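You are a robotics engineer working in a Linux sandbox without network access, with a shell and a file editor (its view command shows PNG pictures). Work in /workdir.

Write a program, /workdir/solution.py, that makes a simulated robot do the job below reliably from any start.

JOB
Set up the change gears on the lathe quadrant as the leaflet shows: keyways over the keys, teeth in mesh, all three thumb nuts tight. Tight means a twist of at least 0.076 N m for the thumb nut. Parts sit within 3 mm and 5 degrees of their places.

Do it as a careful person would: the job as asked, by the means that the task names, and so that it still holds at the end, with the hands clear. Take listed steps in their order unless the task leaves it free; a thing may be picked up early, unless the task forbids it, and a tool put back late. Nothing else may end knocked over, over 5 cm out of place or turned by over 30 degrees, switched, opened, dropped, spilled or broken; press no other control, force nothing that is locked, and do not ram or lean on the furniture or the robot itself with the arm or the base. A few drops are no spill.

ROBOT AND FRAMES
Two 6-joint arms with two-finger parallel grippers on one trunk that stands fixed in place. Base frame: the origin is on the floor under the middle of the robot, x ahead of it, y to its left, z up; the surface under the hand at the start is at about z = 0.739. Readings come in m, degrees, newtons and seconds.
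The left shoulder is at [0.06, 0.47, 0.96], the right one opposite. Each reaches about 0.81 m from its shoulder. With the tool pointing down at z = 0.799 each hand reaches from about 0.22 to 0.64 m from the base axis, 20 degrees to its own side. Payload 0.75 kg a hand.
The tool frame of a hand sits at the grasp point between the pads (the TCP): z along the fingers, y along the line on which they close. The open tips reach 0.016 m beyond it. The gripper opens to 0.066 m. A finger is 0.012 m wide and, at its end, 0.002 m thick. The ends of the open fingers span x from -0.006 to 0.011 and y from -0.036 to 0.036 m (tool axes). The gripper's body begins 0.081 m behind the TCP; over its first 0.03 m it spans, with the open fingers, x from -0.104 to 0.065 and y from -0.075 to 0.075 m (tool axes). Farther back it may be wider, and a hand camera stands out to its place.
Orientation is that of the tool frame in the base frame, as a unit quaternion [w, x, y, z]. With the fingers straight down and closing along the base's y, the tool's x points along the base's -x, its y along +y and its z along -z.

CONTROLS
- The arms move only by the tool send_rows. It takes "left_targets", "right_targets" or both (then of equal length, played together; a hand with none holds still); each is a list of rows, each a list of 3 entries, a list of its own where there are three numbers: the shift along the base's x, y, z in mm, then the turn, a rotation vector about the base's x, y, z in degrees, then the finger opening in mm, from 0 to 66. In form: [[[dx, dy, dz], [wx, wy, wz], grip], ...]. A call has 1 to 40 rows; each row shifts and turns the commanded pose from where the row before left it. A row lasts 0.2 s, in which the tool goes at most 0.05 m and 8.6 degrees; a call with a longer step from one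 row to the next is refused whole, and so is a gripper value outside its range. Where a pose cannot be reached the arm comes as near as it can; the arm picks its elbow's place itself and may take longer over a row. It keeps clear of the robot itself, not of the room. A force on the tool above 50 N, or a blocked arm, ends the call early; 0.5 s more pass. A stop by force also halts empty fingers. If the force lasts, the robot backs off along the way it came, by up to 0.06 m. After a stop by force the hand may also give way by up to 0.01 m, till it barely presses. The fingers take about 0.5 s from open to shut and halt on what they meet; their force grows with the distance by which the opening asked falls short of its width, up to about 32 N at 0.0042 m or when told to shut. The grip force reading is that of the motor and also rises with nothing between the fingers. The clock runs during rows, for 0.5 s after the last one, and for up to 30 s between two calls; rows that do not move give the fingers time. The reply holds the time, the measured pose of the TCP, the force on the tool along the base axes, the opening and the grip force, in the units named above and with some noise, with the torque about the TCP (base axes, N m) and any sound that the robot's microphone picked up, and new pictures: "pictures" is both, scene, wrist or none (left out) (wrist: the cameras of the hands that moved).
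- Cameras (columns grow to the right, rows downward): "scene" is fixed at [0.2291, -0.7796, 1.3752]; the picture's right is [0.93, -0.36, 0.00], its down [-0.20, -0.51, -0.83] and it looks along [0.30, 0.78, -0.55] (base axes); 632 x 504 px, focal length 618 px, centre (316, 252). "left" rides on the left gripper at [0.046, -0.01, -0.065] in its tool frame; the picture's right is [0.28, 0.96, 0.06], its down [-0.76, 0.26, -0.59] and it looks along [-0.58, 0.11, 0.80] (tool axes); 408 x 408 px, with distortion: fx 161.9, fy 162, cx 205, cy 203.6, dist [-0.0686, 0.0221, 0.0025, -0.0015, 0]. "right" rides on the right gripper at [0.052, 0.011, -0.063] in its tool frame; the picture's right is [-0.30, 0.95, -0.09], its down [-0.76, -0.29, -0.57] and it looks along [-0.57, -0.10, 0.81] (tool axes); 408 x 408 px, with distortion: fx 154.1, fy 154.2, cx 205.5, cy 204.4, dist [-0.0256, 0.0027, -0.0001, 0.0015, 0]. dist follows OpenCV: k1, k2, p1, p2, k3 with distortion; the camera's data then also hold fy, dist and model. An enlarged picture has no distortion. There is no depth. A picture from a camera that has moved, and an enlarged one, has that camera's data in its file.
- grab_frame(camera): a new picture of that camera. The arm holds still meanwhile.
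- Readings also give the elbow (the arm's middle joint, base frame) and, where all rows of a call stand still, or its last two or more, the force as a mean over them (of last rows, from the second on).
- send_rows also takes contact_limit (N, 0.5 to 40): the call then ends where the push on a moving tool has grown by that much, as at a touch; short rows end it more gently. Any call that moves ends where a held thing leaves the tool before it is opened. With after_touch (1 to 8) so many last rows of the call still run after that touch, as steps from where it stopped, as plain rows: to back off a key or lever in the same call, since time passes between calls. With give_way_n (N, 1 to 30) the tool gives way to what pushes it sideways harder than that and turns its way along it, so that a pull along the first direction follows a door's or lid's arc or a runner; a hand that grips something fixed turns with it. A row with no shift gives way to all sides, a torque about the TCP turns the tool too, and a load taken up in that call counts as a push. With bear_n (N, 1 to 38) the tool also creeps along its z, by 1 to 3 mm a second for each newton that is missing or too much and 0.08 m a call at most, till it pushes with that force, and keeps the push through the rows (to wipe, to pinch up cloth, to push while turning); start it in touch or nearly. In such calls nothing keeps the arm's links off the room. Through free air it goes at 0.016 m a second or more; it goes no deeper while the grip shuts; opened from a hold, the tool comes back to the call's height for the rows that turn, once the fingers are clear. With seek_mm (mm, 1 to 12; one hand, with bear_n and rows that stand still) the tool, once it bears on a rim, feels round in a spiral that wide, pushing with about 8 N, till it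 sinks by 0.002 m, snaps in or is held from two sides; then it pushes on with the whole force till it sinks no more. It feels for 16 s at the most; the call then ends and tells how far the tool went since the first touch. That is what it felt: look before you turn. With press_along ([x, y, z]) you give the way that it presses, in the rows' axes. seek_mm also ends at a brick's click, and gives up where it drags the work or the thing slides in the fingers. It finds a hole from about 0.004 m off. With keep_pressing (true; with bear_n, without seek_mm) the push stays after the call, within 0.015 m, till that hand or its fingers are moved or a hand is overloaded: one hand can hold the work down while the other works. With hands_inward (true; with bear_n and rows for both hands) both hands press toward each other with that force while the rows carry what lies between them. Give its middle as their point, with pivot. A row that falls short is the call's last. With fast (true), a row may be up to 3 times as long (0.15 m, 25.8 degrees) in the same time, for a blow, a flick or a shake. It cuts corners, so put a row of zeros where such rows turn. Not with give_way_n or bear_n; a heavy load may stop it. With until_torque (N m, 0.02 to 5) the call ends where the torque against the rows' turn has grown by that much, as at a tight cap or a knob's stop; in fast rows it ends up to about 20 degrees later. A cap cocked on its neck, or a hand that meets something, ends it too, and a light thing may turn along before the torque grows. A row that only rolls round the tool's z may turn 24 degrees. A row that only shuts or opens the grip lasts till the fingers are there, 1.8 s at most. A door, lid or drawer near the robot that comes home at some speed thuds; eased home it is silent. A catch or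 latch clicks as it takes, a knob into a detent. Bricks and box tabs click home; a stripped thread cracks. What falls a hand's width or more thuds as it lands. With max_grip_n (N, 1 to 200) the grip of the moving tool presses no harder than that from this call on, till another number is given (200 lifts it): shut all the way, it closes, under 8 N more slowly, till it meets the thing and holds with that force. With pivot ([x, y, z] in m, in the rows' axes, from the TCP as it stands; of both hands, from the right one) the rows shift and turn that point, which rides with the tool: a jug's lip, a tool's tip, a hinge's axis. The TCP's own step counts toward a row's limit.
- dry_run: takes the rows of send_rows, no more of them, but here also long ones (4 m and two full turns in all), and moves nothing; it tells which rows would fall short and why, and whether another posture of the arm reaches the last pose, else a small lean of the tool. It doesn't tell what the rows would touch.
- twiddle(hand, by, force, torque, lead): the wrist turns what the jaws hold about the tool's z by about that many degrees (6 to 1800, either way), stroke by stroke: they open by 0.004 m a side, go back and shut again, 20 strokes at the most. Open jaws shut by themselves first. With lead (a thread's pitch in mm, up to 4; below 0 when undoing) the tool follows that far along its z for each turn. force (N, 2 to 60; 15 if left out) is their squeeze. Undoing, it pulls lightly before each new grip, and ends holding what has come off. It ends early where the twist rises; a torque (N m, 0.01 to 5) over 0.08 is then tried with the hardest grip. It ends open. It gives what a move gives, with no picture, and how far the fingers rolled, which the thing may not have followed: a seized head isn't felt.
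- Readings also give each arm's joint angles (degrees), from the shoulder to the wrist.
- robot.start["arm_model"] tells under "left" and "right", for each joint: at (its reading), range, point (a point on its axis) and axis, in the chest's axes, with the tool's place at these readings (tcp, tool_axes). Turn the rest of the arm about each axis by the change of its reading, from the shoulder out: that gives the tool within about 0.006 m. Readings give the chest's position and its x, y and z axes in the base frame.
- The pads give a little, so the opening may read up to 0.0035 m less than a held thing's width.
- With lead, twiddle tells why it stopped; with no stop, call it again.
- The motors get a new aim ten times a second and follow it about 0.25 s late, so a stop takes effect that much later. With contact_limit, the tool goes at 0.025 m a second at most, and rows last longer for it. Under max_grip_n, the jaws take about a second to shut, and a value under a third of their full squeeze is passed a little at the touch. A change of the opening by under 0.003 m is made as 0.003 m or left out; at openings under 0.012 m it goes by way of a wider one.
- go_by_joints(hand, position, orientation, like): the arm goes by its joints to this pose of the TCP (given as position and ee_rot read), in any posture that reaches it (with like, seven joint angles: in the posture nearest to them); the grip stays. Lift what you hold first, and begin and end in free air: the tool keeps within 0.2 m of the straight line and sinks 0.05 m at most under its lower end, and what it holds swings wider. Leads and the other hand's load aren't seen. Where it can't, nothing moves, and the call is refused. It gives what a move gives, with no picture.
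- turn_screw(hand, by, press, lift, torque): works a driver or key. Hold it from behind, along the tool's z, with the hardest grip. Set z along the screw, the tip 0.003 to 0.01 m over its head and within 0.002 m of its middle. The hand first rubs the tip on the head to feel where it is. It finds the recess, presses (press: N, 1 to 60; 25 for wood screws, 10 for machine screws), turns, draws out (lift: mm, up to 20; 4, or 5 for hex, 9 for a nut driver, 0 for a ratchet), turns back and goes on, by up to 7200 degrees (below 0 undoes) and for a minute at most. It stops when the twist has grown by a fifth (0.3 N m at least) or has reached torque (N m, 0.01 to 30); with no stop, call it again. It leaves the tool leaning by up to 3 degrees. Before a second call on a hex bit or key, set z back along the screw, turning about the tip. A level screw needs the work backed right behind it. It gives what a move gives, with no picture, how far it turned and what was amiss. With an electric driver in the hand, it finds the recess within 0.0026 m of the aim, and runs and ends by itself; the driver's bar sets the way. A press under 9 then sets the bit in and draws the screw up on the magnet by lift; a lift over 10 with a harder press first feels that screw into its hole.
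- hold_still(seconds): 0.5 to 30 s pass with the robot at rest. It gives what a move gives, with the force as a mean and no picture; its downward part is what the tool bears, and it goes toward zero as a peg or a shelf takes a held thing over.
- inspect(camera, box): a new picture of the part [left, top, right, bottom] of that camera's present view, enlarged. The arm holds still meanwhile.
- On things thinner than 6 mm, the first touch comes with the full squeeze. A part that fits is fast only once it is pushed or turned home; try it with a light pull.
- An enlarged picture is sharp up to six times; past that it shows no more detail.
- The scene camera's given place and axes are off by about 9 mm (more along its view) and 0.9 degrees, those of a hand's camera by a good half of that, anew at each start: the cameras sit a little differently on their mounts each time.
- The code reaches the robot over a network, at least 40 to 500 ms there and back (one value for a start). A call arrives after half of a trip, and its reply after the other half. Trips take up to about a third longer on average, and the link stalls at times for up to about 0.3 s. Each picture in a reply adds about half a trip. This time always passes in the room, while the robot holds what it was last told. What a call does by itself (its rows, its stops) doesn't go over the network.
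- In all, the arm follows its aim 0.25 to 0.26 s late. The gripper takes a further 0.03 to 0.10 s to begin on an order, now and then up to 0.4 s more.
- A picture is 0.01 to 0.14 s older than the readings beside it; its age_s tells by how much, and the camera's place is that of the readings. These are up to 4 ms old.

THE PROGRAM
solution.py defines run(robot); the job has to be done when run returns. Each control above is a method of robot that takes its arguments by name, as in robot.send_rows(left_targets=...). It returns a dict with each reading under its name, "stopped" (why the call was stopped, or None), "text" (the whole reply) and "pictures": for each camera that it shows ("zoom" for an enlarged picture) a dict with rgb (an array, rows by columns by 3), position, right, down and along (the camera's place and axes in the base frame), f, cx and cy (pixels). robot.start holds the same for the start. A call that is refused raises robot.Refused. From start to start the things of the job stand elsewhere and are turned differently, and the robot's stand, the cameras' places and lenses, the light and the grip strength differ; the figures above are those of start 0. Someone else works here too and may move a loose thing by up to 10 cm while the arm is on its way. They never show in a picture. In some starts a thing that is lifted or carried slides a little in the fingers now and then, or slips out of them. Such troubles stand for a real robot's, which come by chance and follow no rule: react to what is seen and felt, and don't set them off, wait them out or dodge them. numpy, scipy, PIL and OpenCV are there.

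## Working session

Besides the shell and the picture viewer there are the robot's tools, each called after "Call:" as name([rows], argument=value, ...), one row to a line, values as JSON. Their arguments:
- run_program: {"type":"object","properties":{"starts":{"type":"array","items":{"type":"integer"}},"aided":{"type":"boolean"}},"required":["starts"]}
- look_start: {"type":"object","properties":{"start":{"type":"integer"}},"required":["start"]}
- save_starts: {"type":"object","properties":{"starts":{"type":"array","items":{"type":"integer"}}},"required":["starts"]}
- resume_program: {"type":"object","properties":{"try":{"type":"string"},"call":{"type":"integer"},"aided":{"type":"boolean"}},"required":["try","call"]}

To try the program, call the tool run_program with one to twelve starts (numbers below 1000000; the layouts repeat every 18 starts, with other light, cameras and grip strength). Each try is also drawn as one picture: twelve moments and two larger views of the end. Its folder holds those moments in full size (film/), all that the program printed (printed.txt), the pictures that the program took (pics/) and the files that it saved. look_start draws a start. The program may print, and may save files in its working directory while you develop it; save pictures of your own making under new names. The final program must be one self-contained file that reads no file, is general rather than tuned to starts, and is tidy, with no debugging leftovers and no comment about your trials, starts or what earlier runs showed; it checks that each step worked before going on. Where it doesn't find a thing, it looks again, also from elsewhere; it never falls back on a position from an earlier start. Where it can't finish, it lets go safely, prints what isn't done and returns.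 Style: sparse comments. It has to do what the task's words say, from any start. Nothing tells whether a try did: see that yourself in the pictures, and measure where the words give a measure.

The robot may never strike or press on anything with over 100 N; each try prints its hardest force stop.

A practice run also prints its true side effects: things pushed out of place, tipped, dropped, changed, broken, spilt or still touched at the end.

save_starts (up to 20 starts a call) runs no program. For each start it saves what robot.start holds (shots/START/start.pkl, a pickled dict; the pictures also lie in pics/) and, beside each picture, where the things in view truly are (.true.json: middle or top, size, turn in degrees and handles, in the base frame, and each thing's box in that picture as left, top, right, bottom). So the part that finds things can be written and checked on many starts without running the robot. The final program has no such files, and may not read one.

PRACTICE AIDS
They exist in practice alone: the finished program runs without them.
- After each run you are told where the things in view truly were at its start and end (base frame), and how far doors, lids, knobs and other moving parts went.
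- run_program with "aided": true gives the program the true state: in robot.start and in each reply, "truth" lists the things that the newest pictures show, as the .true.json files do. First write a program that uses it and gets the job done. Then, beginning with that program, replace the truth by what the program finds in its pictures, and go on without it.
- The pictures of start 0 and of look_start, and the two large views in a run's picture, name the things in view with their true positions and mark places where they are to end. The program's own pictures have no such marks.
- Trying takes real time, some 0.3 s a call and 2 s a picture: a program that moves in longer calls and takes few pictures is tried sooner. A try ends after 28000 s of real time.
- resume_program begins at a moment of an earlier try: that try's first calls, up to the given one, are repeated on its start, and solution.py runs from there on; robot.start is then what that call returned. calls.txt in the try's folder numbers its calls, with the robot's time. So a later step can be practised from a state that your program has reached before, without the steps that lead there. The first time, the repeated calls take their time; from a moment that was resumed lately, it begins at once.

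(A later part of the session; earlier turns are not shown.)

```bash
cd /workdir && ls -la . src dev runs | head -120
```

```text
.:
total 72
drwxr-xr-x  9 agent agent  4096 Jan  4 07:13 .
drwxr-xr-x 22 root  root   4096 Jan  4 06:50 ..
drwxr-xr-x  2 agent agent  4096 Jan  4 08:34 dev
drwxr-xr-x  2 agent agent  4096 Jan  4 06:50 pics
drwxr-xr-x 31 agent agent  4096 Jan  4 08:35 runs
drwxr-xr-x 40 agent agent  4096 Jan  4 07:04 shots
-rw-r--r--  1 agent agent 30144 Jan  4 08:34 solution.py
drwxr-xr-x  2 agent agent  4096 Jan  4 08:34 src
drwxr-xr-x  3 agent agent  4096 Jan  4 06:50 start0
drwxr-xr-x  2 agent agent  4096 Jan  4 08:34 tmp

dev:
total 108
drwxr-xr-x 2 agent agent 4096 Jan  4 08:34 .
drwxr-xr-x 9 agent agent 4096 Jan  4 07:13 ..
-rw-r--r-- 1 agent agent  715 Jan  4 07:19 an1.py
-rw-r--r-- 1 agent agent 1685 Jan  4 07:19 an2.py
-rw-r--r-- 1 agent agent  536 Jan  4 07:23 an3.py
-rw-r--r-- 1 agent agent 2646 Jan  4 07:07 base0.py
-rw-r--r-- 1 agent agent 2127 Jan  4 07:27 c_arm_old.py
-rw-r--r-- 1 agent agent 6067 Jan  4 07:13 fit0.py
-rw-r--r-- 1 agent agent 3422 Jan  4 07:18 fit1.py
-rw-r--r-- 1 agent agent 2055 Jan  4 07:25 fitf.py
-rw-r--r-- 1 agent agent 4420 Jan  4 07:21 fitp.py
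-rw-r--r-- 1 agent agent 1373 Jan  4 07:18 fitq.py
-rw-r--r-- 1 agent agent 1186 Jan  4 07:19 kin.py
-rw-r--r-- 1 agent agent  152 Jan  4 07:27 mk.py
-rw-r--r-- 1 agent agent 1380 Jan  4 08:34 rec.py
-rw-r--r-- 1 agent agent  780 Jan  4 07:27 x1.py
-rw-r--r-- 1 agent agent  510 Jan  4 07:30 x2.py
-rw-r--r-- 1 agent agent 1594 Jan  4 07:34 x3.py
-rw-r--r-- 1 agent agent  823 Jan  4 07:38 x4.py
-rw-r--r-- 1 agent agent 2121 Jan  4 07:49 x5.py
-rw-r--r-- 1 agent agent 1958 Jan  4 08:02 x6.py
-rw-r--r-- 1 agent agent 1745 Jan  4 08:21 x7.py
-rw-r--r-- 1 agent agent 4303 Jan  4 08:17 x_base.py
-rw-r--r-- 1 agent agent  729 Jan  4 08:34 y1.py

runs:
total 124
drwxr-xr-x 31 agent agent 4096 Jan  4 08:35 .
drwxr-xr-x  9 agent agent 4096 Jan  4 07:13 ..
drwxr-xr-x  2 agent agent 4096 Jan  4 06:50 002_start0
drwxr-xr-x  4 agent agent 4096 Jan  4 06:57 003_start0
drwxr-xr-x  4 agent agent 4096 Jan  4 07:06 005_start0
drwxr-xr-x  4 agent agent 4096 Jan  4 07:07 006_start0
drwxr-xr-x  4 agent agent 4096 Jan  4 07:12 007_start0
drwxr-xr-x  4 agent agent 4096 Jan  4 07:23 008_start0
drwxr-xr-x  4 agent agent 4096 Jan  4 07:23 008_start12
drwxr-xr-x  4 agent agent 4096 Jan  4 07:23 008_start3
drwxr-xr-x  4 agent agent 4096 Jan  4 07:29 009_start0
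drwxr-xr-x  4 agent agent 4096 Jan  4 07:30 009_start5
drwxr-xr-x  4 agent agent 4096 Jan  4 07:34 010_start0
drwxr-xr-x  4 agent agent 4096 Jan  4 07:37 011_start0
drwxr-xr-x  4 agent agent 4096 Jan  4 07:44 012_start0
drwxr-xr-x  4 agent agent 4096 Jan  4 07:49 013_start0
drwxr-xr-x  4 agent agent 4096 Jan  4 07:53 014_start0
drwxr-xr-x  4 agent agent 4096 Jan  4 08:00 015_start0
drwxr-xr-x  4 agent agent 4096 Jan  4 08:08 016_start0
drwxr-xr-x  4 agent agent 4096 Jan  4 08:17 017_start0
drwxr-xr-x  4 agent agent 4096 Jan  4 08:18 018_start0
drwxr-xr-x  4 agent agent 4096 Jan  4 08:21 019_start0
drwxr-xr-x  4 agent agent 4096 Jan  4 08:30 020_start0
drwxr-xr-x  4 agent agent 4096 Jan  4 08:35 021_start1
drwxr-xr-x  4 agent agent 4096 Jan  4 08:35 021_start10
drwxr-xr-x  4 agent agent 4096 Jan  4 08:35 021_start12
drwxr-xr-x  4 agent agent 4096 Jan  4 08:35 021_start13
drwxr-xr-x  4 agent agent 4096 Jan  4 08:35 021_start14
drwxr-xr-x  4 agent agent 4096 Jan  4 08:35 021_start3
drwxr-xr-x  4 agent agent 4096 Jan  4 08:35 021_start4
drwxr-xr-x  4 agent agent 4096 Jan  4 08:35 021_start9

src:
total 44
drwxr-xr-x 2 agent agent 4096 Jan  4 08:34 .
drwxr-xr-x 9 agent agent 4096 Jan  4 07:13 ..
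-rw-r--r-- 1 agent agent 1597 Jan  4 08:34 a_geom.py
-rw-r--r-- 1 agent agent 8192 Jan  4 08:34 b_vision.py
-rw-r--r-- 1 agent agent 6853 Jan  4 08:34 c_shapes.py
-rw-r--r-- 1 agent agent 4765 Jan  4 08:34 d_belief.py
-rw-r--r-- 1 agent agent 6748 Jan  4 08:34 e_arm.py
```

```bash
cd /workdir && cat src/a_geom.py src/b_vision.py
```

```text
"""Sets up the change gears on the lathe quadrant. Lengths are in mm, angles in degrees."""
import itertools

import cv2
import numpy as np
from numpy.linalg import inv, norm
from scipy.spatial import ConvexHull
from scipy.spatial.transform import Rotation

X, Y, Z = np.eye(3)


class Setback(Exception):
    """A step did not work."""


# ---------------------------------------------------------------- geometry

def rot(v):
    return Rotation.from_rotvec(np.radians(v)).as_matrix()


def rotvec(R):
    return np.degrees(Rotation.from_matrix(R[:3, :3]).as_rotvec())


def pose(p=(0, 0, 0), R=np.eye(3)):
    T = np.eye(4)
    T[:3, :3], T[:3, 3] = R[:3, :3], p
    return T


def spin(a):
    return pose(R=rot(a * Z))


def apply(T, P):
    return np.asarray(P) @ T[:3, :3].T + T[:3, 3]


def nudge(T, d):
    """T shifted by d[:3] and turned about its own origin by d[3:], in the parent's axes."""
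    return pose(T[:3, 3] + d[:3], rot(d[3:6]) @ T[:3, :3])


def offset(T, base):
    return np.r_[T[:3, 3] - base[:3, 3], rotvec(T[:3, :3] @ base[:3, :3].T)]


def raised(T, dz):
    return pose(T[:3, 3] + dz * Z, T)


def around(p, r):
    return p + np.array(list(itertools.product((-1, 1), repeat=3))) * r


def unit(v):
    return v / np.maximum(norm(v, axis=-1, keepdims=True), 1e-9)


def wrap(a, period=360.0):
    return (a + period / 2) % period - period / 2


def heading(v):
    return np.degrees(np.arctan2(v[1], v[0]))


def angle(a, b):
    return np.degrees(np.arctan2(norm(np.cross(a, b)), np.dot(a, b)))


def align(a, b):
    return rot(unit(np.cross(a, b)) * angle(a, b))
from a_geom import *
#---


# ---------------------------------------------------------------- fitting shapes to pictures

class View:
    """An undistorted picture. `T` is the camera's pose as told, `hidden` marks pixels to ignore."""

    def __init__(self, pic):
        self.rgb, self.f = pic["rgb"], pic["f"]
        self.c = np.array([pic["cx"], pic["cy"]]) - 0.5
        self.size = np.array(self.rgb.shape[1::-1])
        axes = np.array([pic["right"], pic["down"], pic["along"]]).T
        self.T = pose(np.array(pic["position"]) * 1000, Rotation.from_matrix(axes).as_matrix())
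        self.hidden = np.zeros(self.rgb.shape[:2], np.uint8)
        log = cv2.log(cv2.GaussianBlur(self.rgb.astype(np.float32), (0, 0), 0.8) + 20)
        self.tone = cv2.transform(log, np.float32([[.3, .55, .15], [1.2, -1.2, 0], [.4, .4, -.8]]))
        self.maps, self.q = {}, None

    def uv(self, P):
        return self.f * P[..., :2] / np.maximum(P[..., 2:], 1.0) + self.c

    def rays(self, uv):
        d = (np.asarray(uv, float) - self.c) / self.f
        return unit(np.concatenate([d, np.ones_like(d[..., :1])], -1))

    def shows(self, uv):
        i = np.clip(uv, 0, self.size - 1).round().astype(int)
        return ((uv > 2) & (uv < self.size - 3)).all(-1) & (self.hidden[i[..., 1], i[..., 0]] == 0)

    def hide(self, uv):
        hull = cv2.convexHull(np.int32(np.clip(uv, -30000, 30000)))
        cv2.fillConvexPoly(self.hidden, hull, 1)
        cv2.polylines(self.hidden, [hull], True, 1, 7)

    def sample(self, uv, image=None):
        grid = np.float32(uv).reshape(-1, uv.shape[-2], 2)
        out = cv2.remap(self.tone if image is None else image, grid, None, cv2.INTER_LINEAR,
                        borderMode=cv2.BORDER_REPLICATE)
        return out.reshape(uv.shape[:-1] + out.shape[2:])

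    def project(self, T, edges):
        P = apply(T, edges[:, :3])
        uv = self.uv(P)
        t = unit(self.uv(P + 0.01 * edges[:, 3:6] @ T[:3, :3].T) - uv)
        return P, uv, np.c_[-t[:, 1], t[:, 0]]

    def edge_maps(self, step):
        """Evidence for an edge in each of eight directions, on a grid of `step` pixels."""
        if step not in self.maps:
            tone = cv2.GaussianBlur(self.tone, (0, 0), 0.3 * step)
            gx, gy = cv2.Sobel(tone, -1, 1, 0) / 8, cv2.Sobel(tone, -1, 0, 1) / 8
            xx, xy, yy = (cv2.transform(g, np.ones((1, 3))) for g in (gx * gx, gx * gy, gy * gy))
            power, maps = xx + yy + 1e-9, []
            for a in np.arange(8) * np.pi / 8:
                c, s = float(np.cos(a)), float(np.sin(a))
                share = (c * c * xx + 2 * c * s * xy + s * s * yy) / power
                m = cv2.pow(share, 6) * power / (power + 0.015 ** 2)
                m = cv2.GaussianBlur(m, (0, 0), 0.5 * step) - 0.7 * cv2.blur(m, (8 * step + 9,) * 2)
                maps.append((m * (self.hidden == 0))[::step, ::step])
            self.maps[step] = np.array(maps)
        return self.maps[step]

    def nearest_edges(self, uv, normals, reach):
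        """Distance along each normal to the likeliest edge, and how clear that edge is."""
        k = np.arange(-reach - 1.5, reach + 1.6, 0.5)
        grid = uv[:, None] + normals[:, None] * k[:, None]
        along = 1.5 * np.c_[normals[:, 1], -normals[:, 0]][:, None]
        left, mid, right = (self.sample(grid + j * along) for j in (-1, 0, 1))
        profile = (left + mid + right) / 3
        slope = norm(profile[:, 2:] - profile[:, :-2], axis=2)
        askew = norm(right - left, axis=2)[:, 2:-2] / 3
        a, b, c = slope[:, :-2], slope[:, 1:-1], slope[:, 2:]
        peak = (b >= a) & (b > c)
        at = np.where(peak, k[2:-2] + 0.25 * (a - c) / np.minimum(a - 2 * b + c, -1e-9), 0)
        clear = peak * b * b / (b * b + 0.02 ** 2 + 6 * askew ** 2)
        best = np.arange(len(uv)), (clear * np.exp(-0.5 * (at / (0.6 * reach)) ** 2)).argmax(1)
        return at[best], clear[best] * self.shows(uv)

    def support(self, T, edges, blur=0.9):
        _, uv, normals = self.project(T, edges)
        d, w = self.nearest_edges(uv, normals, 2 * blur)
        return w * np.exp(-0.5 * (d / blur) ** 2), self.shows(uv)


def slide(view, T, edges, reach, step):
    """Scores of the shape's outline for every shift of up to `reach` grid cells."""
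    maps = view.edge_maps(step)
    _, uv, normals = view.project(T, edges)
    bins = np.round(np.arctan2(normals[:, 1], normals[:, 0]) * 8 / np.pi).astype(int) % 8
    n = 2 * reach + 1
    total = np.zeros((n, n), np.float32)
    for (x, y), k in zip((np.round(uv / step).astype(int) - reach).tolist(), bins.tolist()):
        x0, y0, x1, y1 = max(x, 0), max(y, 0), min(x + n, maps.shape[2]), min(y + n, maps.shape[1])
        if x0 < x1 and y0 < y1:
            total[y0 - y:y1 - y, x0 - x:x1 - x] += maps[k, y0:y1, x0:x1]
    return total / len(edges)


def shifted(view, T, pixels, depth):
    return pose(np.r_[pixels, 0] * depth / view.f) @ T


def refine(views, edges, T, guess, stiffness, reaches):
    for reach in reaches:
        rows = []
        for view in views:
            P, uv, normals = view.project(T, edges)
            d, w = view.nearest_edges(uv, normals, reach)
            G = np.c_[normals * view.f, -(normals * (uv - view.c)).sum(1)] / np.maximum(P[:, 2:], 1)
            rows.append(np.c_[G, np.radians(np.cross(P - T[:3, 3], G)), d, w])
        rows = np.vstack(rows)
        J, d, x, noise = rows[:, :6], rows[:, 6], np.zeros(6), max(0.4 * reach, 0.8)
        pull = stiffness @ offset(T, guess)
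        for _ in range(4):
            w = rows[:, 7] / (1 + ((d - J @ x) / noise) ** 2) ** 2 / (2 * noise) ** 2
            x = np.linalg.solve(J.T @ (J * w[:, None]) + stiffness, J.T @ (w * d) - pull)
        T = nudge(T, x)
    return T, J.T @ (J * w[:, None])


class Fit:
    """A shape's pose in the camera's frame, with the share of its outline in view and borne out."""

    def __init__(self, views, edges, T, info):
        hits, shown = (np.concatenate(x) for x in zip(*(v.support(T, edges) for v in views)))
        self.T, self.info, self.views = T, info, views
        self.seen, self.score = shown.mean(), hits.sum() / (shown.sum() + 10)
        self.merit = (hits - 0.15 * shown).mean()


def spread(T, shift, tilt, turn=0.01, depth=None):
    """Covariance of a pose: `tilt` and `turn` about the shape's own axes, `depth` along the view."""
    ray, axis = unit(T[:3, 3]), T[:3, 2]
    C = np.diag([shift ** 2] * 3 + [tilt ** 2] * 3).astype(float)
    C[:3, :3] += ((depth or shift) ** 2 - shift ** 2) * np.outer(ray, ray)
    C[3:, 3:] += (turn ** 2 - tilt ** 2) * np.outer(axis, axis)
    return C


def locate(views, shape, guess, cov, tries=30, keep=4):
    """Best pose of a shape near `guess`, in pictures taken from one place."""
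    view, edges, stiffness = views[0], shape(inv(guess)[:3, 3]), inv(cov)
    P = apply(guess, edges[:, :3])
    inside = ((view.uv(P) > -60) & (view.uv(P) < view.size + 60)).all(1) & (P[:, 2] > 15)
    if inside.sum() < 12:
        return Fit(views, edges, guess, np.zeros((6, 6)))
    depth, few = np.median(P[inside, 2]), edges[inside][::1 + inside.sum() // 220]
    pixels = min(2.5 * np.sqrt(min(cov[0, 0], cov[1, 1])) * view.f / depth + 6, 200)
    step, found = 2 if pixels < 50 else 3, []
    reach = int(pixels / step)
    draws = np.random.default_rng(1).standard_normal((tries, 6)) @ np.linalg.cholesky(cov).T
    ray = unit(guess[:3, 3])
    draws[:, :3], draws[0] = np.outer(draws[:, :3] @ ray, ray), 0
    k = np.arange(-reach, reach + 1) / reach
    fade = 1 - 0.1 * (k[:, None] ** 2 + k ** 2)
    for d in draws:
        T = nudge(guess, d)
        _, top, _, at = cv2.minMaxLoc(slide(view, T, few, reach, step) * fade)
        found.append((top, shifted(view, T, (np.array(at) - reach) * step, depth)))
    found.sort(key=lambda f: -f[0])
    fits = [Fit([view], few, *refine([view], few, T, guess, stiffness, (6, 4, 3, 2)))
            for T in [guess] + [f[1] for f in found[:keep]]]
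    T = max(fits, key=lambda f: f.merit - 0.002 * offset(f.T, guess) @ stiffness @ offset(f.T, guess)).T
    edges = shape(inv(T)[:3, 3])
    return Fit(views, edges, *refine(views, edges, T, guess, stiffness, (4, 2.5, 2, 2)))
```

```bash
cd /workdir && cat src/c_shapes.py src/d_belief.py src/e_arm.py dev/rec.py dev/mk.py dev/y1.py
```

```text
from b_vision import *
#---


# ---------------------------------------------------------------- shapes of the kit, at nominal size
# An outline is an array of edge points with their tangents. A solid is a ring:
# (x, y, inner radius, outer radius, bottom, top).

def circle(r, z, centre=(0, 0), n=None):
    n = n or int(max(16, 4 * r))
    a = (np.arange(n) + 0.5) * 2 * np.pi / n
    s, c = np.sin(a), np.cos(a)
    return np.stack([centre[0] + r * c, centre[1] + r * s, z + 0 * a, -s, c, 0 * a], 1)


def line(a, b, n):
    a, b = np.array(a, float), np.array(b, float)
    return np.hstack([a + (np.arange(n)[:, None] + 0.5) / n * (b - a), np.tile(unit(b - a), (n, 1))])


def polyline(points, counts):
    return np.vstack([line(a, b, n) for a, b, n in zip(points, points[1:], counts)])


def flanks(eye, r, bottom, top, centre=(0, 0)):
    d = eye[:2] - centre
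    a, b = np.arctan2(d[1], d[0]), np.arccos(r / max(norm(d), r))
    feet = [centre + r * np.array([np.cos(t), np.sin(t)]) for t in (a - b, a + b)]
    return np.vstack([line([*p, bottom], [*p, top], int(top - bottom)) for p in feet])


def moved(T, edges):
    return np.hstack([apply(T, edges[:, :3]), edges[:, 3:] @ T[:3, :3].T])


def unhidden(edges, eye, solids):
    P = edges[:, :3]
    ray, clear = eye - P + 1e-6, np.ones(len(P), bool)
    for x, y, inner, outer, bottom, top in solids:
        ends = np.sort([(bottom + 0.2 - P[:, 2]) / ray[:, 2], (top - 0.2 - P[:, 2]) / ray[:, 2]], 0).clip(0, 1)
        p, d = P[:, :2] - [x, y], ray[:, :2]
        nearest = np.clip(-(p * d).sum(1) / (d * d).sum(1), *ends)
        a, b, least = (np.hypot(*(p + d * t[:, None]).T) for t in (*ends, nearest))
        clear &= (ends[1] <= ends[0]) | (least > outer - 0.15) | (np.maximum(a, b) < inner + 0.1)
    return edges[clear]


class Kind:
    """A turned part, standing on its origin with its key or keyway along x."""

    def __init__(self, name, solids, rings, width, grip_z, key=np.zeros((0, 6)), teeth=0):
        self.name, self.width, self.grip_z, self.key, self.teeth = name, width, grip_z, key, teeth
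        self.solids = np.c_[np.zeros((len(solids), 2)), solids]
        self.rings = np.vstack([circle(r, z) for r, z in rings])
        self.radius, self.height = max(width / 2, *self.solids[:, 3]), self.rings[:, 2].max()
        tooth = np.vstack([line([width / 2 - 3.45, 0.7 * s, 9.63], [width / 2, 0.29 * s, 9.63], 2) for s in (-1, 1)])
        self.marks = np.vstack([key] + [moved(spin(360 * k / teeth), tooth) for k in range(teeth)])

    def body(self, eye):
        sides = [] if self.teeth else [flanks(eye, *solid[3:]) for solid in self.solids]
        return unhidden(np.vstack([self.rings] + sides), eye, self.solids)

    def outline(self, eye):
        return np.vstack([self.body(eye), unhidden(self.marks, eye, self.solids)])


KEY = polyline([[9.6, -1.96, 3], [9.6, -1.96, 20.7], [9.6, -1.02, 22.56], [8, -1.02, 22.56], [9.6, -1.02, 22.56],
                [9.6, 1.02, 22.56], [8, 1.02, 22.56], [9.6, 1.02, 22.56], [9.6, 1.96, 20.7], [9.6, 1.96, 3]],
               [12, 4, 3, 0, 4, 3, 0, 4, 12])
KEYWAY = polyline([[8.6, 2.24, 10], [9.94, 2.24, 10], [9.94, -2.24, 10], [8.6, -2.24, 10]], [4, 10, 4])
BORE = [(8.81, 10), (8.08, 9.28), (8.08, 0.72)]


def gear(name, teeth):
    radius = 0.75 * (teeth + 2)
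    return Kind(name, [(8.08, radius - 1, 0.5, 9.3)], BORE + [(12.8, 10)], 2 * radius, 3, KEYWAY, teeth)


IRON, STEEL = gear("iron gear", 36), gear("steel gear", 26)
BRASS, FIBRE = gear("brass gear", 28), gear("fibre gear", 34)
SPACER = Kind("spacer", [(8.08, 13, 0.6, 9.3)], BORE + [(12.51, 10), (13, 9.44), (13, 0.4)], 26, 3, KEYWAY)
BUSH = Kind("bush", [(5.08, 8, 3, 22.8), (5.08, 11, 0.5, 2.3)],
            [(7.49, 23.5), (8, 22.87), (5.59, 23.5), (5.08, 22.9), (11, 0.34), (11, 2.28), (10.6, 3), (5.59, 0)],
            16, 8, KEY)
NUT = Kind("thumb nut", [(4.33, 12, 3.4, 13.4), (4.33, 9, 0.3, 3.4)],
           [(11.52, 14), (12, 13.43), (4.84, 14), (4.33, 13.45), (12, 3.4), (9, 0.2), (4.6, 0)], 24, 5.5)

STUDS = {"A": (-76.46, -1.91), "B": (-32.57, 14.08), "C": (8.66, -7.83)}
FOOT, PLATE, LOWER, UPPER, SHOULDER, TIP = -1.5, 16.4, 19.4, 29.4, 39.9, 47.6
BOSS = (82, 0, 15.9, 29.1, 0, 21.2)
QUADRANT_SOLIDS = np.array([BOSS] + [(*c, -1, r, PLATE, top) for c in STUDS.values()
                                     for r, top in ((4.9, SHOULDER), (3.9, TIP - 1.3))])


def plate_rim():
    corners = np.array([[66.44, 26.78], [1.5, 58.2], [-111, 44.09], [-111, -44.09], [1.5, -58.2], [66.44, -26.78]])
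    edges, last = [], corners[0]
    for i, r in enumerate((41.9, 18.6, 18.6, 41.9), 1):
        a, b = unit(corners[i] - corners[i - 1]), unit(corners[i + 1] - corners[i])
        bend = np.arccos(a @ b)
        begin = corners[i] - a * r * np.tan(bend / 2)
        centre, t = begin + r * np.array([-a[1], a[0]]), np.arctan2(a[1], a[0]) + bend * np.arange(0.05, 1, 0.1)
        edges += [line([*last, 0], [*begin, 0], int(norm(begin - last) / 2.5)),
                  np.c_[centre[0] + r * np.sin(t), centre[1] - r * np.cos(t), 0 * t, np.cos(t), np.sin(t), 0 * t]]
        last = corners[i] + b * r * np.tan(bend / 2)
    return np.vstack(edges + [line([*last, 0], [*corners[5], 0], 24)])


RIM = plate_rim()
QUADRANT_RINGS = np.vstack([circle(29.1, 21.85, BOSS, 72), circle(15.9, 21.25, BOSS, 48)] + [
    circle(r, z, c) for c in STUDS.values() for r, z in ((5, PLATE), (4.9, SHOULDER), (2.93, TIP))])
FOOTPRINT = np.vstack([RIM[::4, :3], circle(29.1, 0, BOSS, 16)[:, :3]])


def quadrant_outline(eye):
    out = np.c_[RIM[:, 4], -RIM[:, 3], RIM[:, 5]]
    facing, fillet = ((eye - RIM[:, :3]) * out).sum(1), 2.1
    near, sight = facing > 0, unit(np.c_[facing + fillet, eye[2] - PLATE + fillet + 0 * facing])
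    top = RIM.copy()
    top[:, :3] += out * np.where(near, -0.29, fillet * (sight[:, 1] - 1))[:, None]
    top[:, 2] = np.where(near, 14.7, PLATE - fillet * (1 + sight[:, 0]))
    sides = [flanks(eye, *side, c) for c in STUDS.values() for side in ((5, 18, 38), (4, 42.5, 46))]
    return unhidden(np.vstack([RIM[near], top, QUADRANT_RINGS] + sides), eye, QUADRANT_SOLIDS)


# Corners of a finger in the tool's frame, counted from its inner face: at the tip and farther back.
FINGER_TIP = np.array([[8.4, 0, 16.3], [-1.5, 0, 16], [8.35, 1.76, 16.3], [-1.5, 1.76, 16]])
FINGER_BACK = np.array([[19.4, 5.64, -40], [-21.6, 5.64, -40], [19.5, 26.6, -40], [-21.6, 26.6, -40]])


def finger(opening, side, back):
    return (FINGER_TIP + back * (FINGER_BACK - FINGER_TIP) + (opening / 2 - 0.09) * Y) * [1, side, 1]


def finger_outline(opening):
    edges = []
    for side in (-1, 1):
        tip, back = finger(opening, side, 0), finger(opening, side, 0.45)
        edges += [line(tip[0], tip[1], 14), line(tip[0], tip[2], 3), line(tip[1], back[1], 24),
                  line(tip[2], back[2], 24)]
    return np.vstack(edges)
from c_shapes import *
#---


# ---------------------------------------------------------------- what is known, and how well

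def both(R):
    return np.kron(np.eye(2), R[:3, :3])


def lever(r):
    """Carries a small shift and turn over to a point `r` away."""
    L = np.eye(6)
    L[:3, 3:] = np.radians(np.cross(np.eye(3), r)).T
    return L


class Belief:
    """One Gaussian over the joints' offsets, the cameras' mounts, the kit's size and the things' poses."""
    SIZE = 120

    def __init__(self):
        self.x, self.cov = np.zeros(self.SIZE), np.eye(self.SIZE)
        self.used, self.sightings = 0, []
        self.reserve([0.05])

    @property
    def scale(self):
        return 1 + self.x[0]

    def reserve(self, sigmas):
        block = slice(self.used, self.used + len(sigmas))
        self.used = block.stop
        self.loosen(block, sigmas, forget=True)
        return block

    def loosen(self, block, sigmas, forget=False):
        if forget:
            self.x[block] = self.cov[block] = self.cov[:, block] = 0
        self.cov[block, block] += np.diag(np.square(sigmas))
        self.prior, self.sightings = (self.x.copy(), inv(self.cov)), []

    def expect(self, camera, q, thing):
        """The thing's pose before the camera, its derivative, and the noise that no fit can undo."""
        (C, dC), (T, dT) = camera.state(q), thing.state(q)
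        scale = self.scale if thing.scaled else 1
        seen, A = inv(C) @ T, both(C.T) / np.repeat([scale, 1], 3)[:, None]
        seen[:3, 3] /= scale
        B = A @ lever(T[:3, 3] - C[:3, 3])
        J = A @ dT - B @ dC
        J[:3, 0] = -seen[:3, 3] / scale * thing.scaled
        noise = B * np.repeat([0.15, 0.08], 3) ** 2 @ B.T
        return seen, J, noise + spread(seen, 0.05, 60 * thing.blur, 0.1, thing.blur * norm(seen[:3, 3]))

    def observe(self, camera, thing, fit):
        self.sightings.append((camera, thing, fit))
        for _ in range(2):
            H, g = self.prior[1].copy(), self.prior[1] @ (self.prior[0] - self.x)
            for camera, thing, fit in self.sightings:
                seen, J, noise = self.expect(camera, fit.views[0].q, thing)
                W = fit.info @ inv(np.eye(6) + noise @ fit.info)
                H += J.T @ W @ J
                g += J.T @ W @ offset(fit.T, seen)
            self.cov = inv((H + H.T) / 2)
            self.x += self.cov @ g


class Frame:
    """Something whose pose the belief keeps. `blur` is the share by which its apparent size may be off."""
    scaled, blur = True, 0.002

    def __init__(self, belief, base=np.eye(4), sigmas=np.ones(6)):
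        self.belief, self.base, self.block = belief, base, belief.reserve(sigmas)

    def state(self, q=None):
        return nudge(self.base, self.belief.x[self.block]), np.eye(Belief.SIZE)[self.block]

    @property
    def pose(self):
        return self.state()[0]

    def put(self, T, shift, rise, turn, tilt=0.02):
        self.base = T
        self.belief.loosen(self.block, [shift, shift, rise, tilt, tilt, turn], forget=True)

    def loosen(self, shift, rise, turn):
        self.belief.loosen(self.block, [shift, shift, rise, 0, 0, turn])


class Camera(Frame):
    """The fixed camera, or the one that rides on `arm`."""

    def __init__(self, robot, name, belief, arm=None):
        self.robot, self.name, self.arm = robot, name, arm
        self.wide = View(robot.start["pictures"][name])
        if arm:
            super().__init__(belief, inv(arm.read) @ self.wide.T, [3.5, 3.5, 5, 0.5, 0.5, 0.5])
        else:
            super().__init__(belief, self.wide.T, [8, 8, 8, 0.7, 0.7, 0.7])

    def state(self, q=None):
        M, dM = super().state()
        if not self.arm:
            return M, dM
        T, dT = self.arm.state(q)
        return T @ M, lever(T[:3, :3] @ M[:3, 3]) @ dT + both(T) @ dM

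    @property
    def mount(self):
        return super().state()[0]

    def snap(self, points):
        """An enlarged picture that takes in these points."""
        size = self.wide.size
        uv = self.wide.uv(apply(inv(self.pose), points)).clip(0, size)
        half = size / 2 * np.clip(1.05 * (np.ptp(uv, axis=0) / size).max(), 1 / 6, 1)
        middle = np.clip((uv.min(0) + uv.max(0)) / 2, half, size - half)
        box = np.r_[middle - half, middle + half].round().astype(int).tolist()
        view = View(self.robot.inspect(camera=self.name, box=box)["pictures"]["zoom"])
        if self.arm:
            view.q = self.arm.q = self.arm.chain.inverse(view.T @ inv(self.base), self.arm.q)
            for side in (-1, 1):
                tip, back = (view.uv(apply(inv(self.mount), finger(self.arm.opening, side, k))) for k in (0, 1))
                view.hide(np.vstack([tip, tip + 6 * (back - tip)]))
        return view
from d_belief import *
#---


# ---------------------------------------------------------------- the arms

JOINTS = [0, 1, 3, 4, 5, 6]
FRICTION = np.array([0.33, 0.62, 0.5, 0.14, 0.14, 0.33])  # how far each joint trails its command
DOWN = np.diag([-1.0, 1.0, -1.0])


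class Chain:
    """Kinematics of one arm."""

    def __init__(self, start, side):
        model = start["arm_model"][side]
        chest = pose(np.array(start["chest position"]) * 1000, np.array(start["chest axes"]).T)
        self.zero, self.range = np.array(model["at"])[JOINTS], np.array(model["range"])[JOINTS]
        self.points = apply(chest, np.array(model["point"])[JOINTS] * 1000)
        self.axes = unit(np.array(model["axis"])[JOINTS] @ chest[:3, :3].T)
        axes = Rotation.from_matrix(chest[:3, :3] @ np.array(model["tool_axes"]).T).as_matrix()
        self.tool = pose(apply(chest, np.array(model["tcp"]) * 1000), axes)
        self.shoulder, elbow, wrist = self.points[[1, 2, 4]]
        self.wrist, self.length = apply(inv(self.tool), wrist), norm(elbow - self.shoulder) + norm(wrist - elbow)

    def forward(self, q):
        """The tool's pose and its derivative by the joint angles."""
        T, axes, points = np.eye(4), [], []
        for a, p, R in zip(self.axes, self.points, rot(self.axes * (q - self.zero)[:, None])):
            axes.append(T[:3, :3] @ a)
            points.append(apply(T, p))
            T = T @ pose(p - R @ p, R)
        T = T @ self.tool
        return T, np.hstack([np.radians(np.cross(axes, T[:3, 3] - points)), axes]).T

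    def stretch(self, T):
        return norm(apply(T, self.wrist) - self.shoulder) / self.length

    def inverse(self, T, q=None):
        out = apply(T, self.wrist) - self.shoulder
        T = pose(T[:3, 3] - out * max(1 - 0.99 / self.stretch(T), 0), T)
        if q is None:
            q = self.zero.copy()
            q[0] += wrap(heading(out) - heading(self.points[4] - self.shoulder)) * self.axes[0, 2]
            F, J = self.forward(q)
            q[5] = wrap(q[5] + (heading(T[:3, 1]) - heading(F[:3, 1])) * np.sign(J[5, 5]))
        for _ in range(25):
            F, J = self.forward(q)
            error = offset(T, F)
            step = np.linalg.solve(J.T @ J + 1e-4 * np.eye(6), J.T @ error)
            q = q + step * min(1, 25 / (abs(step).max() + 1e-9))
            if abs(step).max() < 0.05:
                break
        return q


class Arm:
    """Moves the tool to true poses, making up for the joints' offsets and friction."""
    scaled, blur = False, 0.002

    def __init__(self, robot, side, belief):
        self.robot, self.side, self.belief = robot, side, belief
        self.chain, self.block = Chain(robot.start, side), belief.reserve([1.5, 1.5, 1.5, 3, 3, 3])
        self.sign = np.sign(self.chain.shoulder[1])
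        self.note(robot.start)
        upright = norm(rotvec(self.read[:3, :3] @ DOWN)) < 4
        self.command = pose(self.read[:3, 3], DOWN if upright else self.read)
        self.gap, self.bias = min(self.opening, 66), np.zeros(6)
        self.camera = Camera(robot, side, belief, self)

    def note(self, reply):
        get = lambda name: np.array(reply[f"{self.side}_{name}"])
        self.read = pose(get("position") * 1000, Rotation.from_quat(np.roll(get("ee_rot"), -1)).as_matrix())
        self.q = self.chain.inverse(self.read, get("joint angles")[JOINTS])
        self.opening, self.moment, self.stopped = get("opening") * 1000, get("moment"), reply.get("stopped")

    @property
    def offsets(self):
        return self.belief.x[self.block]

    def state(self, q=None):
        T, J = self.chain.forward((self.q if q is None else q) + self.offsets)
        return T, J @ np.eye(Belief.SIZE)[self.block]

    @property
    def pose(self):
        return self.state()[0]

    def aim(self, p, lean=0.0, roll=0.0, sway=0.0):
        """The tool at `p`, pointing down but for a lean away from the shoulder and a sway across."""
        return pose(p, rot(heading(p - self.chain.shoulder) * Z) @ rot([sway, -lean, 0]) @ rot(roll * Z) @ DOWN)

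    def joints_for(self, T):
        q = self.chain.inverse(T) - self.offsets
        return np.r_[q[:5], wrap(q[5])]

    def reaches(self, T):
        if self.chain.stretch(T) > 0.965:
            return False
        q, spare = self.joints_for(T), np.array([5, 3, 5, 5, 5, 16])
        return bool(np.all((q > self.chain.range[:, 0] + spare) & (q < self.chain.range[:, 1] - spare)))

    def play(self, poses, gaps=None, **options):
        rows = []
        for i, T in enumerate(poses):
            d, self.command = offset(T, self.command), T
            n = int(max(norm(d[:3]) / 45, norm(d[3:]) / 8.2)) + 1
            rows += [[(d[:3] / n).tolist(), (d[3:] / n).tolist(), float(gaps[i] if gaps else self.gap)]] * n
        for i in range(0, len(rows), 40):
            self.note(self.robot.send_rows(**{f"{self.side}_targets": rows[i:i + 40]}, **options))
            if self.stopped:
                self.command = self.read
                break

    def follow(self, path, learn=0.25):
        last, poses = self.q, []
        for q in path:
            lead = self.bias + FRICTION * np.clip((q - last) * len(path) / 0.15, -1, 1)
            if not poses and len(path) > 1:
                poses.append(self.chain.forward(last + lead)[0])
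            poses.append(self.chain.forward(q + lead)[0])
            last = q
        self.play(poses)
        if self.stopped:
            raise Setback(self.stopped)
        self.bias = np.clip(self.bias + learn * np.clip(last - self.q, -1.5, 1.5), -5, 5)

    def line(self, T, step=6.0, learn=0.25):
        start, q, path = self.pose, self.q + self.offsets, []
        d = offset(T, start)
        n = int(max(norm(d[:3]) / step, norm(d[3:]) / 6)) + 1
        for i in range(n):
            q = self.chain.inverse(nudge(start, d * (i + 1) / n), q)
            path.append(q - self.offsets)
        self.follow(path, learn)

    def swing(self, T):
        change = self.joints_for(T) - self.q
        n = int(abs(change / [3, 3, 4, 5, 5, 7]).max()) + 3
        speed = np.minimum(np.minimum(np.arange(1, n + 1), np.arange(n, 0, -1)), 3)
        self.follow([self.q + change * k for k in np.cumsum(speed) / speed.sum()])

    def settle(self, T, tolerance, tries=8):
        """The joints stick and slip, so aim again until the tool has come to rest close enough."""
        for i in range(tries):
            self.line(T)
            error = offset(T, self.pose) / [1, 1, 2, 2, 2, 2]
            if max(norm(error[:2]), abs(error[2:]).max()) < tolerance * (1 + i / tries):
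                break

    def grip(self, *gaps):
        self.gap = min(gaps[-1], 66)
        self.play([self.command] * len(gaps), np.minimum(gaps, 66).tolist())
#---


import pickle,time,os
cv2.setNumThreads(1)
np.set_printoptions(precision=2,suppress=True,linewidth=220)
_f=open('out.txt','w'); _log=open('log.pkl','wb'); RB=None
def say(*a): print(RB.n if RB else 0,*a,file=_f,flush=True)
def _slim(r):
    r=dict(r); r.pop('text',None)
    if r.get('pictures'): r['pictures']={k:{**p,'rgb':cv2.imencode('.jpg',p['rgb'],[1,96,cv2.IMWRITE_JPEG_SAMPLING_FACTOR,cv2.IMWRITE_JPEG_SAMPLING_FACTOR_444])[1]} for k,p in r['pictures'].items()}
    return r
def keep(*a): pickle.dump(a,_log); _log.flush()
class Rec:
    def __init__(s,robot):
        global RB; RB=s; s.r=robot; s.start=robot.start; s.Refused=robot.Refused; s.n=0; s.truth=robot.start.get('truth',[]); keep('start',0,{},_slim(robot.start))
    def __getattr__(s,n):
        def f(**k):
            r=getattr(s.r,n)(**k); s.n+=1; keep(n,s.n,k,_slim(r))
            if r.get('pictures') and 'truth' in r: s.truth=r['truth']
            for p in (r.get('pictures') or {}).values(): p['n']=s.n
            odd=[l for l in r['text'].split('\n') if not l.startswith(('left','right','chest','clock'))]
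            if odd and n=='send_rows': say('TEXT',odd)
            return r
        return f
_vi=View.__init__
def _vinit(s,p): _vi(s,p); s.n=p.get('n',0)
View.__init__=_vinit
def tpose(t): return pose([t['centre'][0]*1000,t['centre'][1]*1000,t['foot_top_z'][0]*1000],rot(t['yaw']*Z))
import sys
out=[]
for f in sys.argv[1:]:
    s=open(f).read(); out.append(s.split('#---\n',1)[-1])
open('/workdir/solution.py','w').write(''.join(out))
#---
def run(robot):
    rb=Rec(robot); B=Belief(); arms=[Arm(rb,h,B) for h in('left','right')]; cam=Camera(rb,'scene',B)
    for a in arms: a.swing(a.aim(np.array([110,a.sign*190,1000.])))
    rb.grab_frame(camera='scene'); TR=rb.truth
    cam.snap(around([520,0,760],[220,260,20]))
    for x in(390,610):
        for y in(-440,-220,0,220,440): cam.snap(around([x,y,760],[135,135,20]))
    for t in TR:
        if any(k in t['name'] for k in('bush','nut','spacer','l gear','n gear','s gear','e gear')): cam.snap(around(np.array(t['centre'])*1000,30))
    for a in arms:
        a.swing(a.aim(np.array([400,a.sign*200,900.]),0,0))
        for g in(66,30): a.grip(g,g); a.camera.snap(apply(a.pose,around([3,0,12],[16,g/2+12,6])))
```

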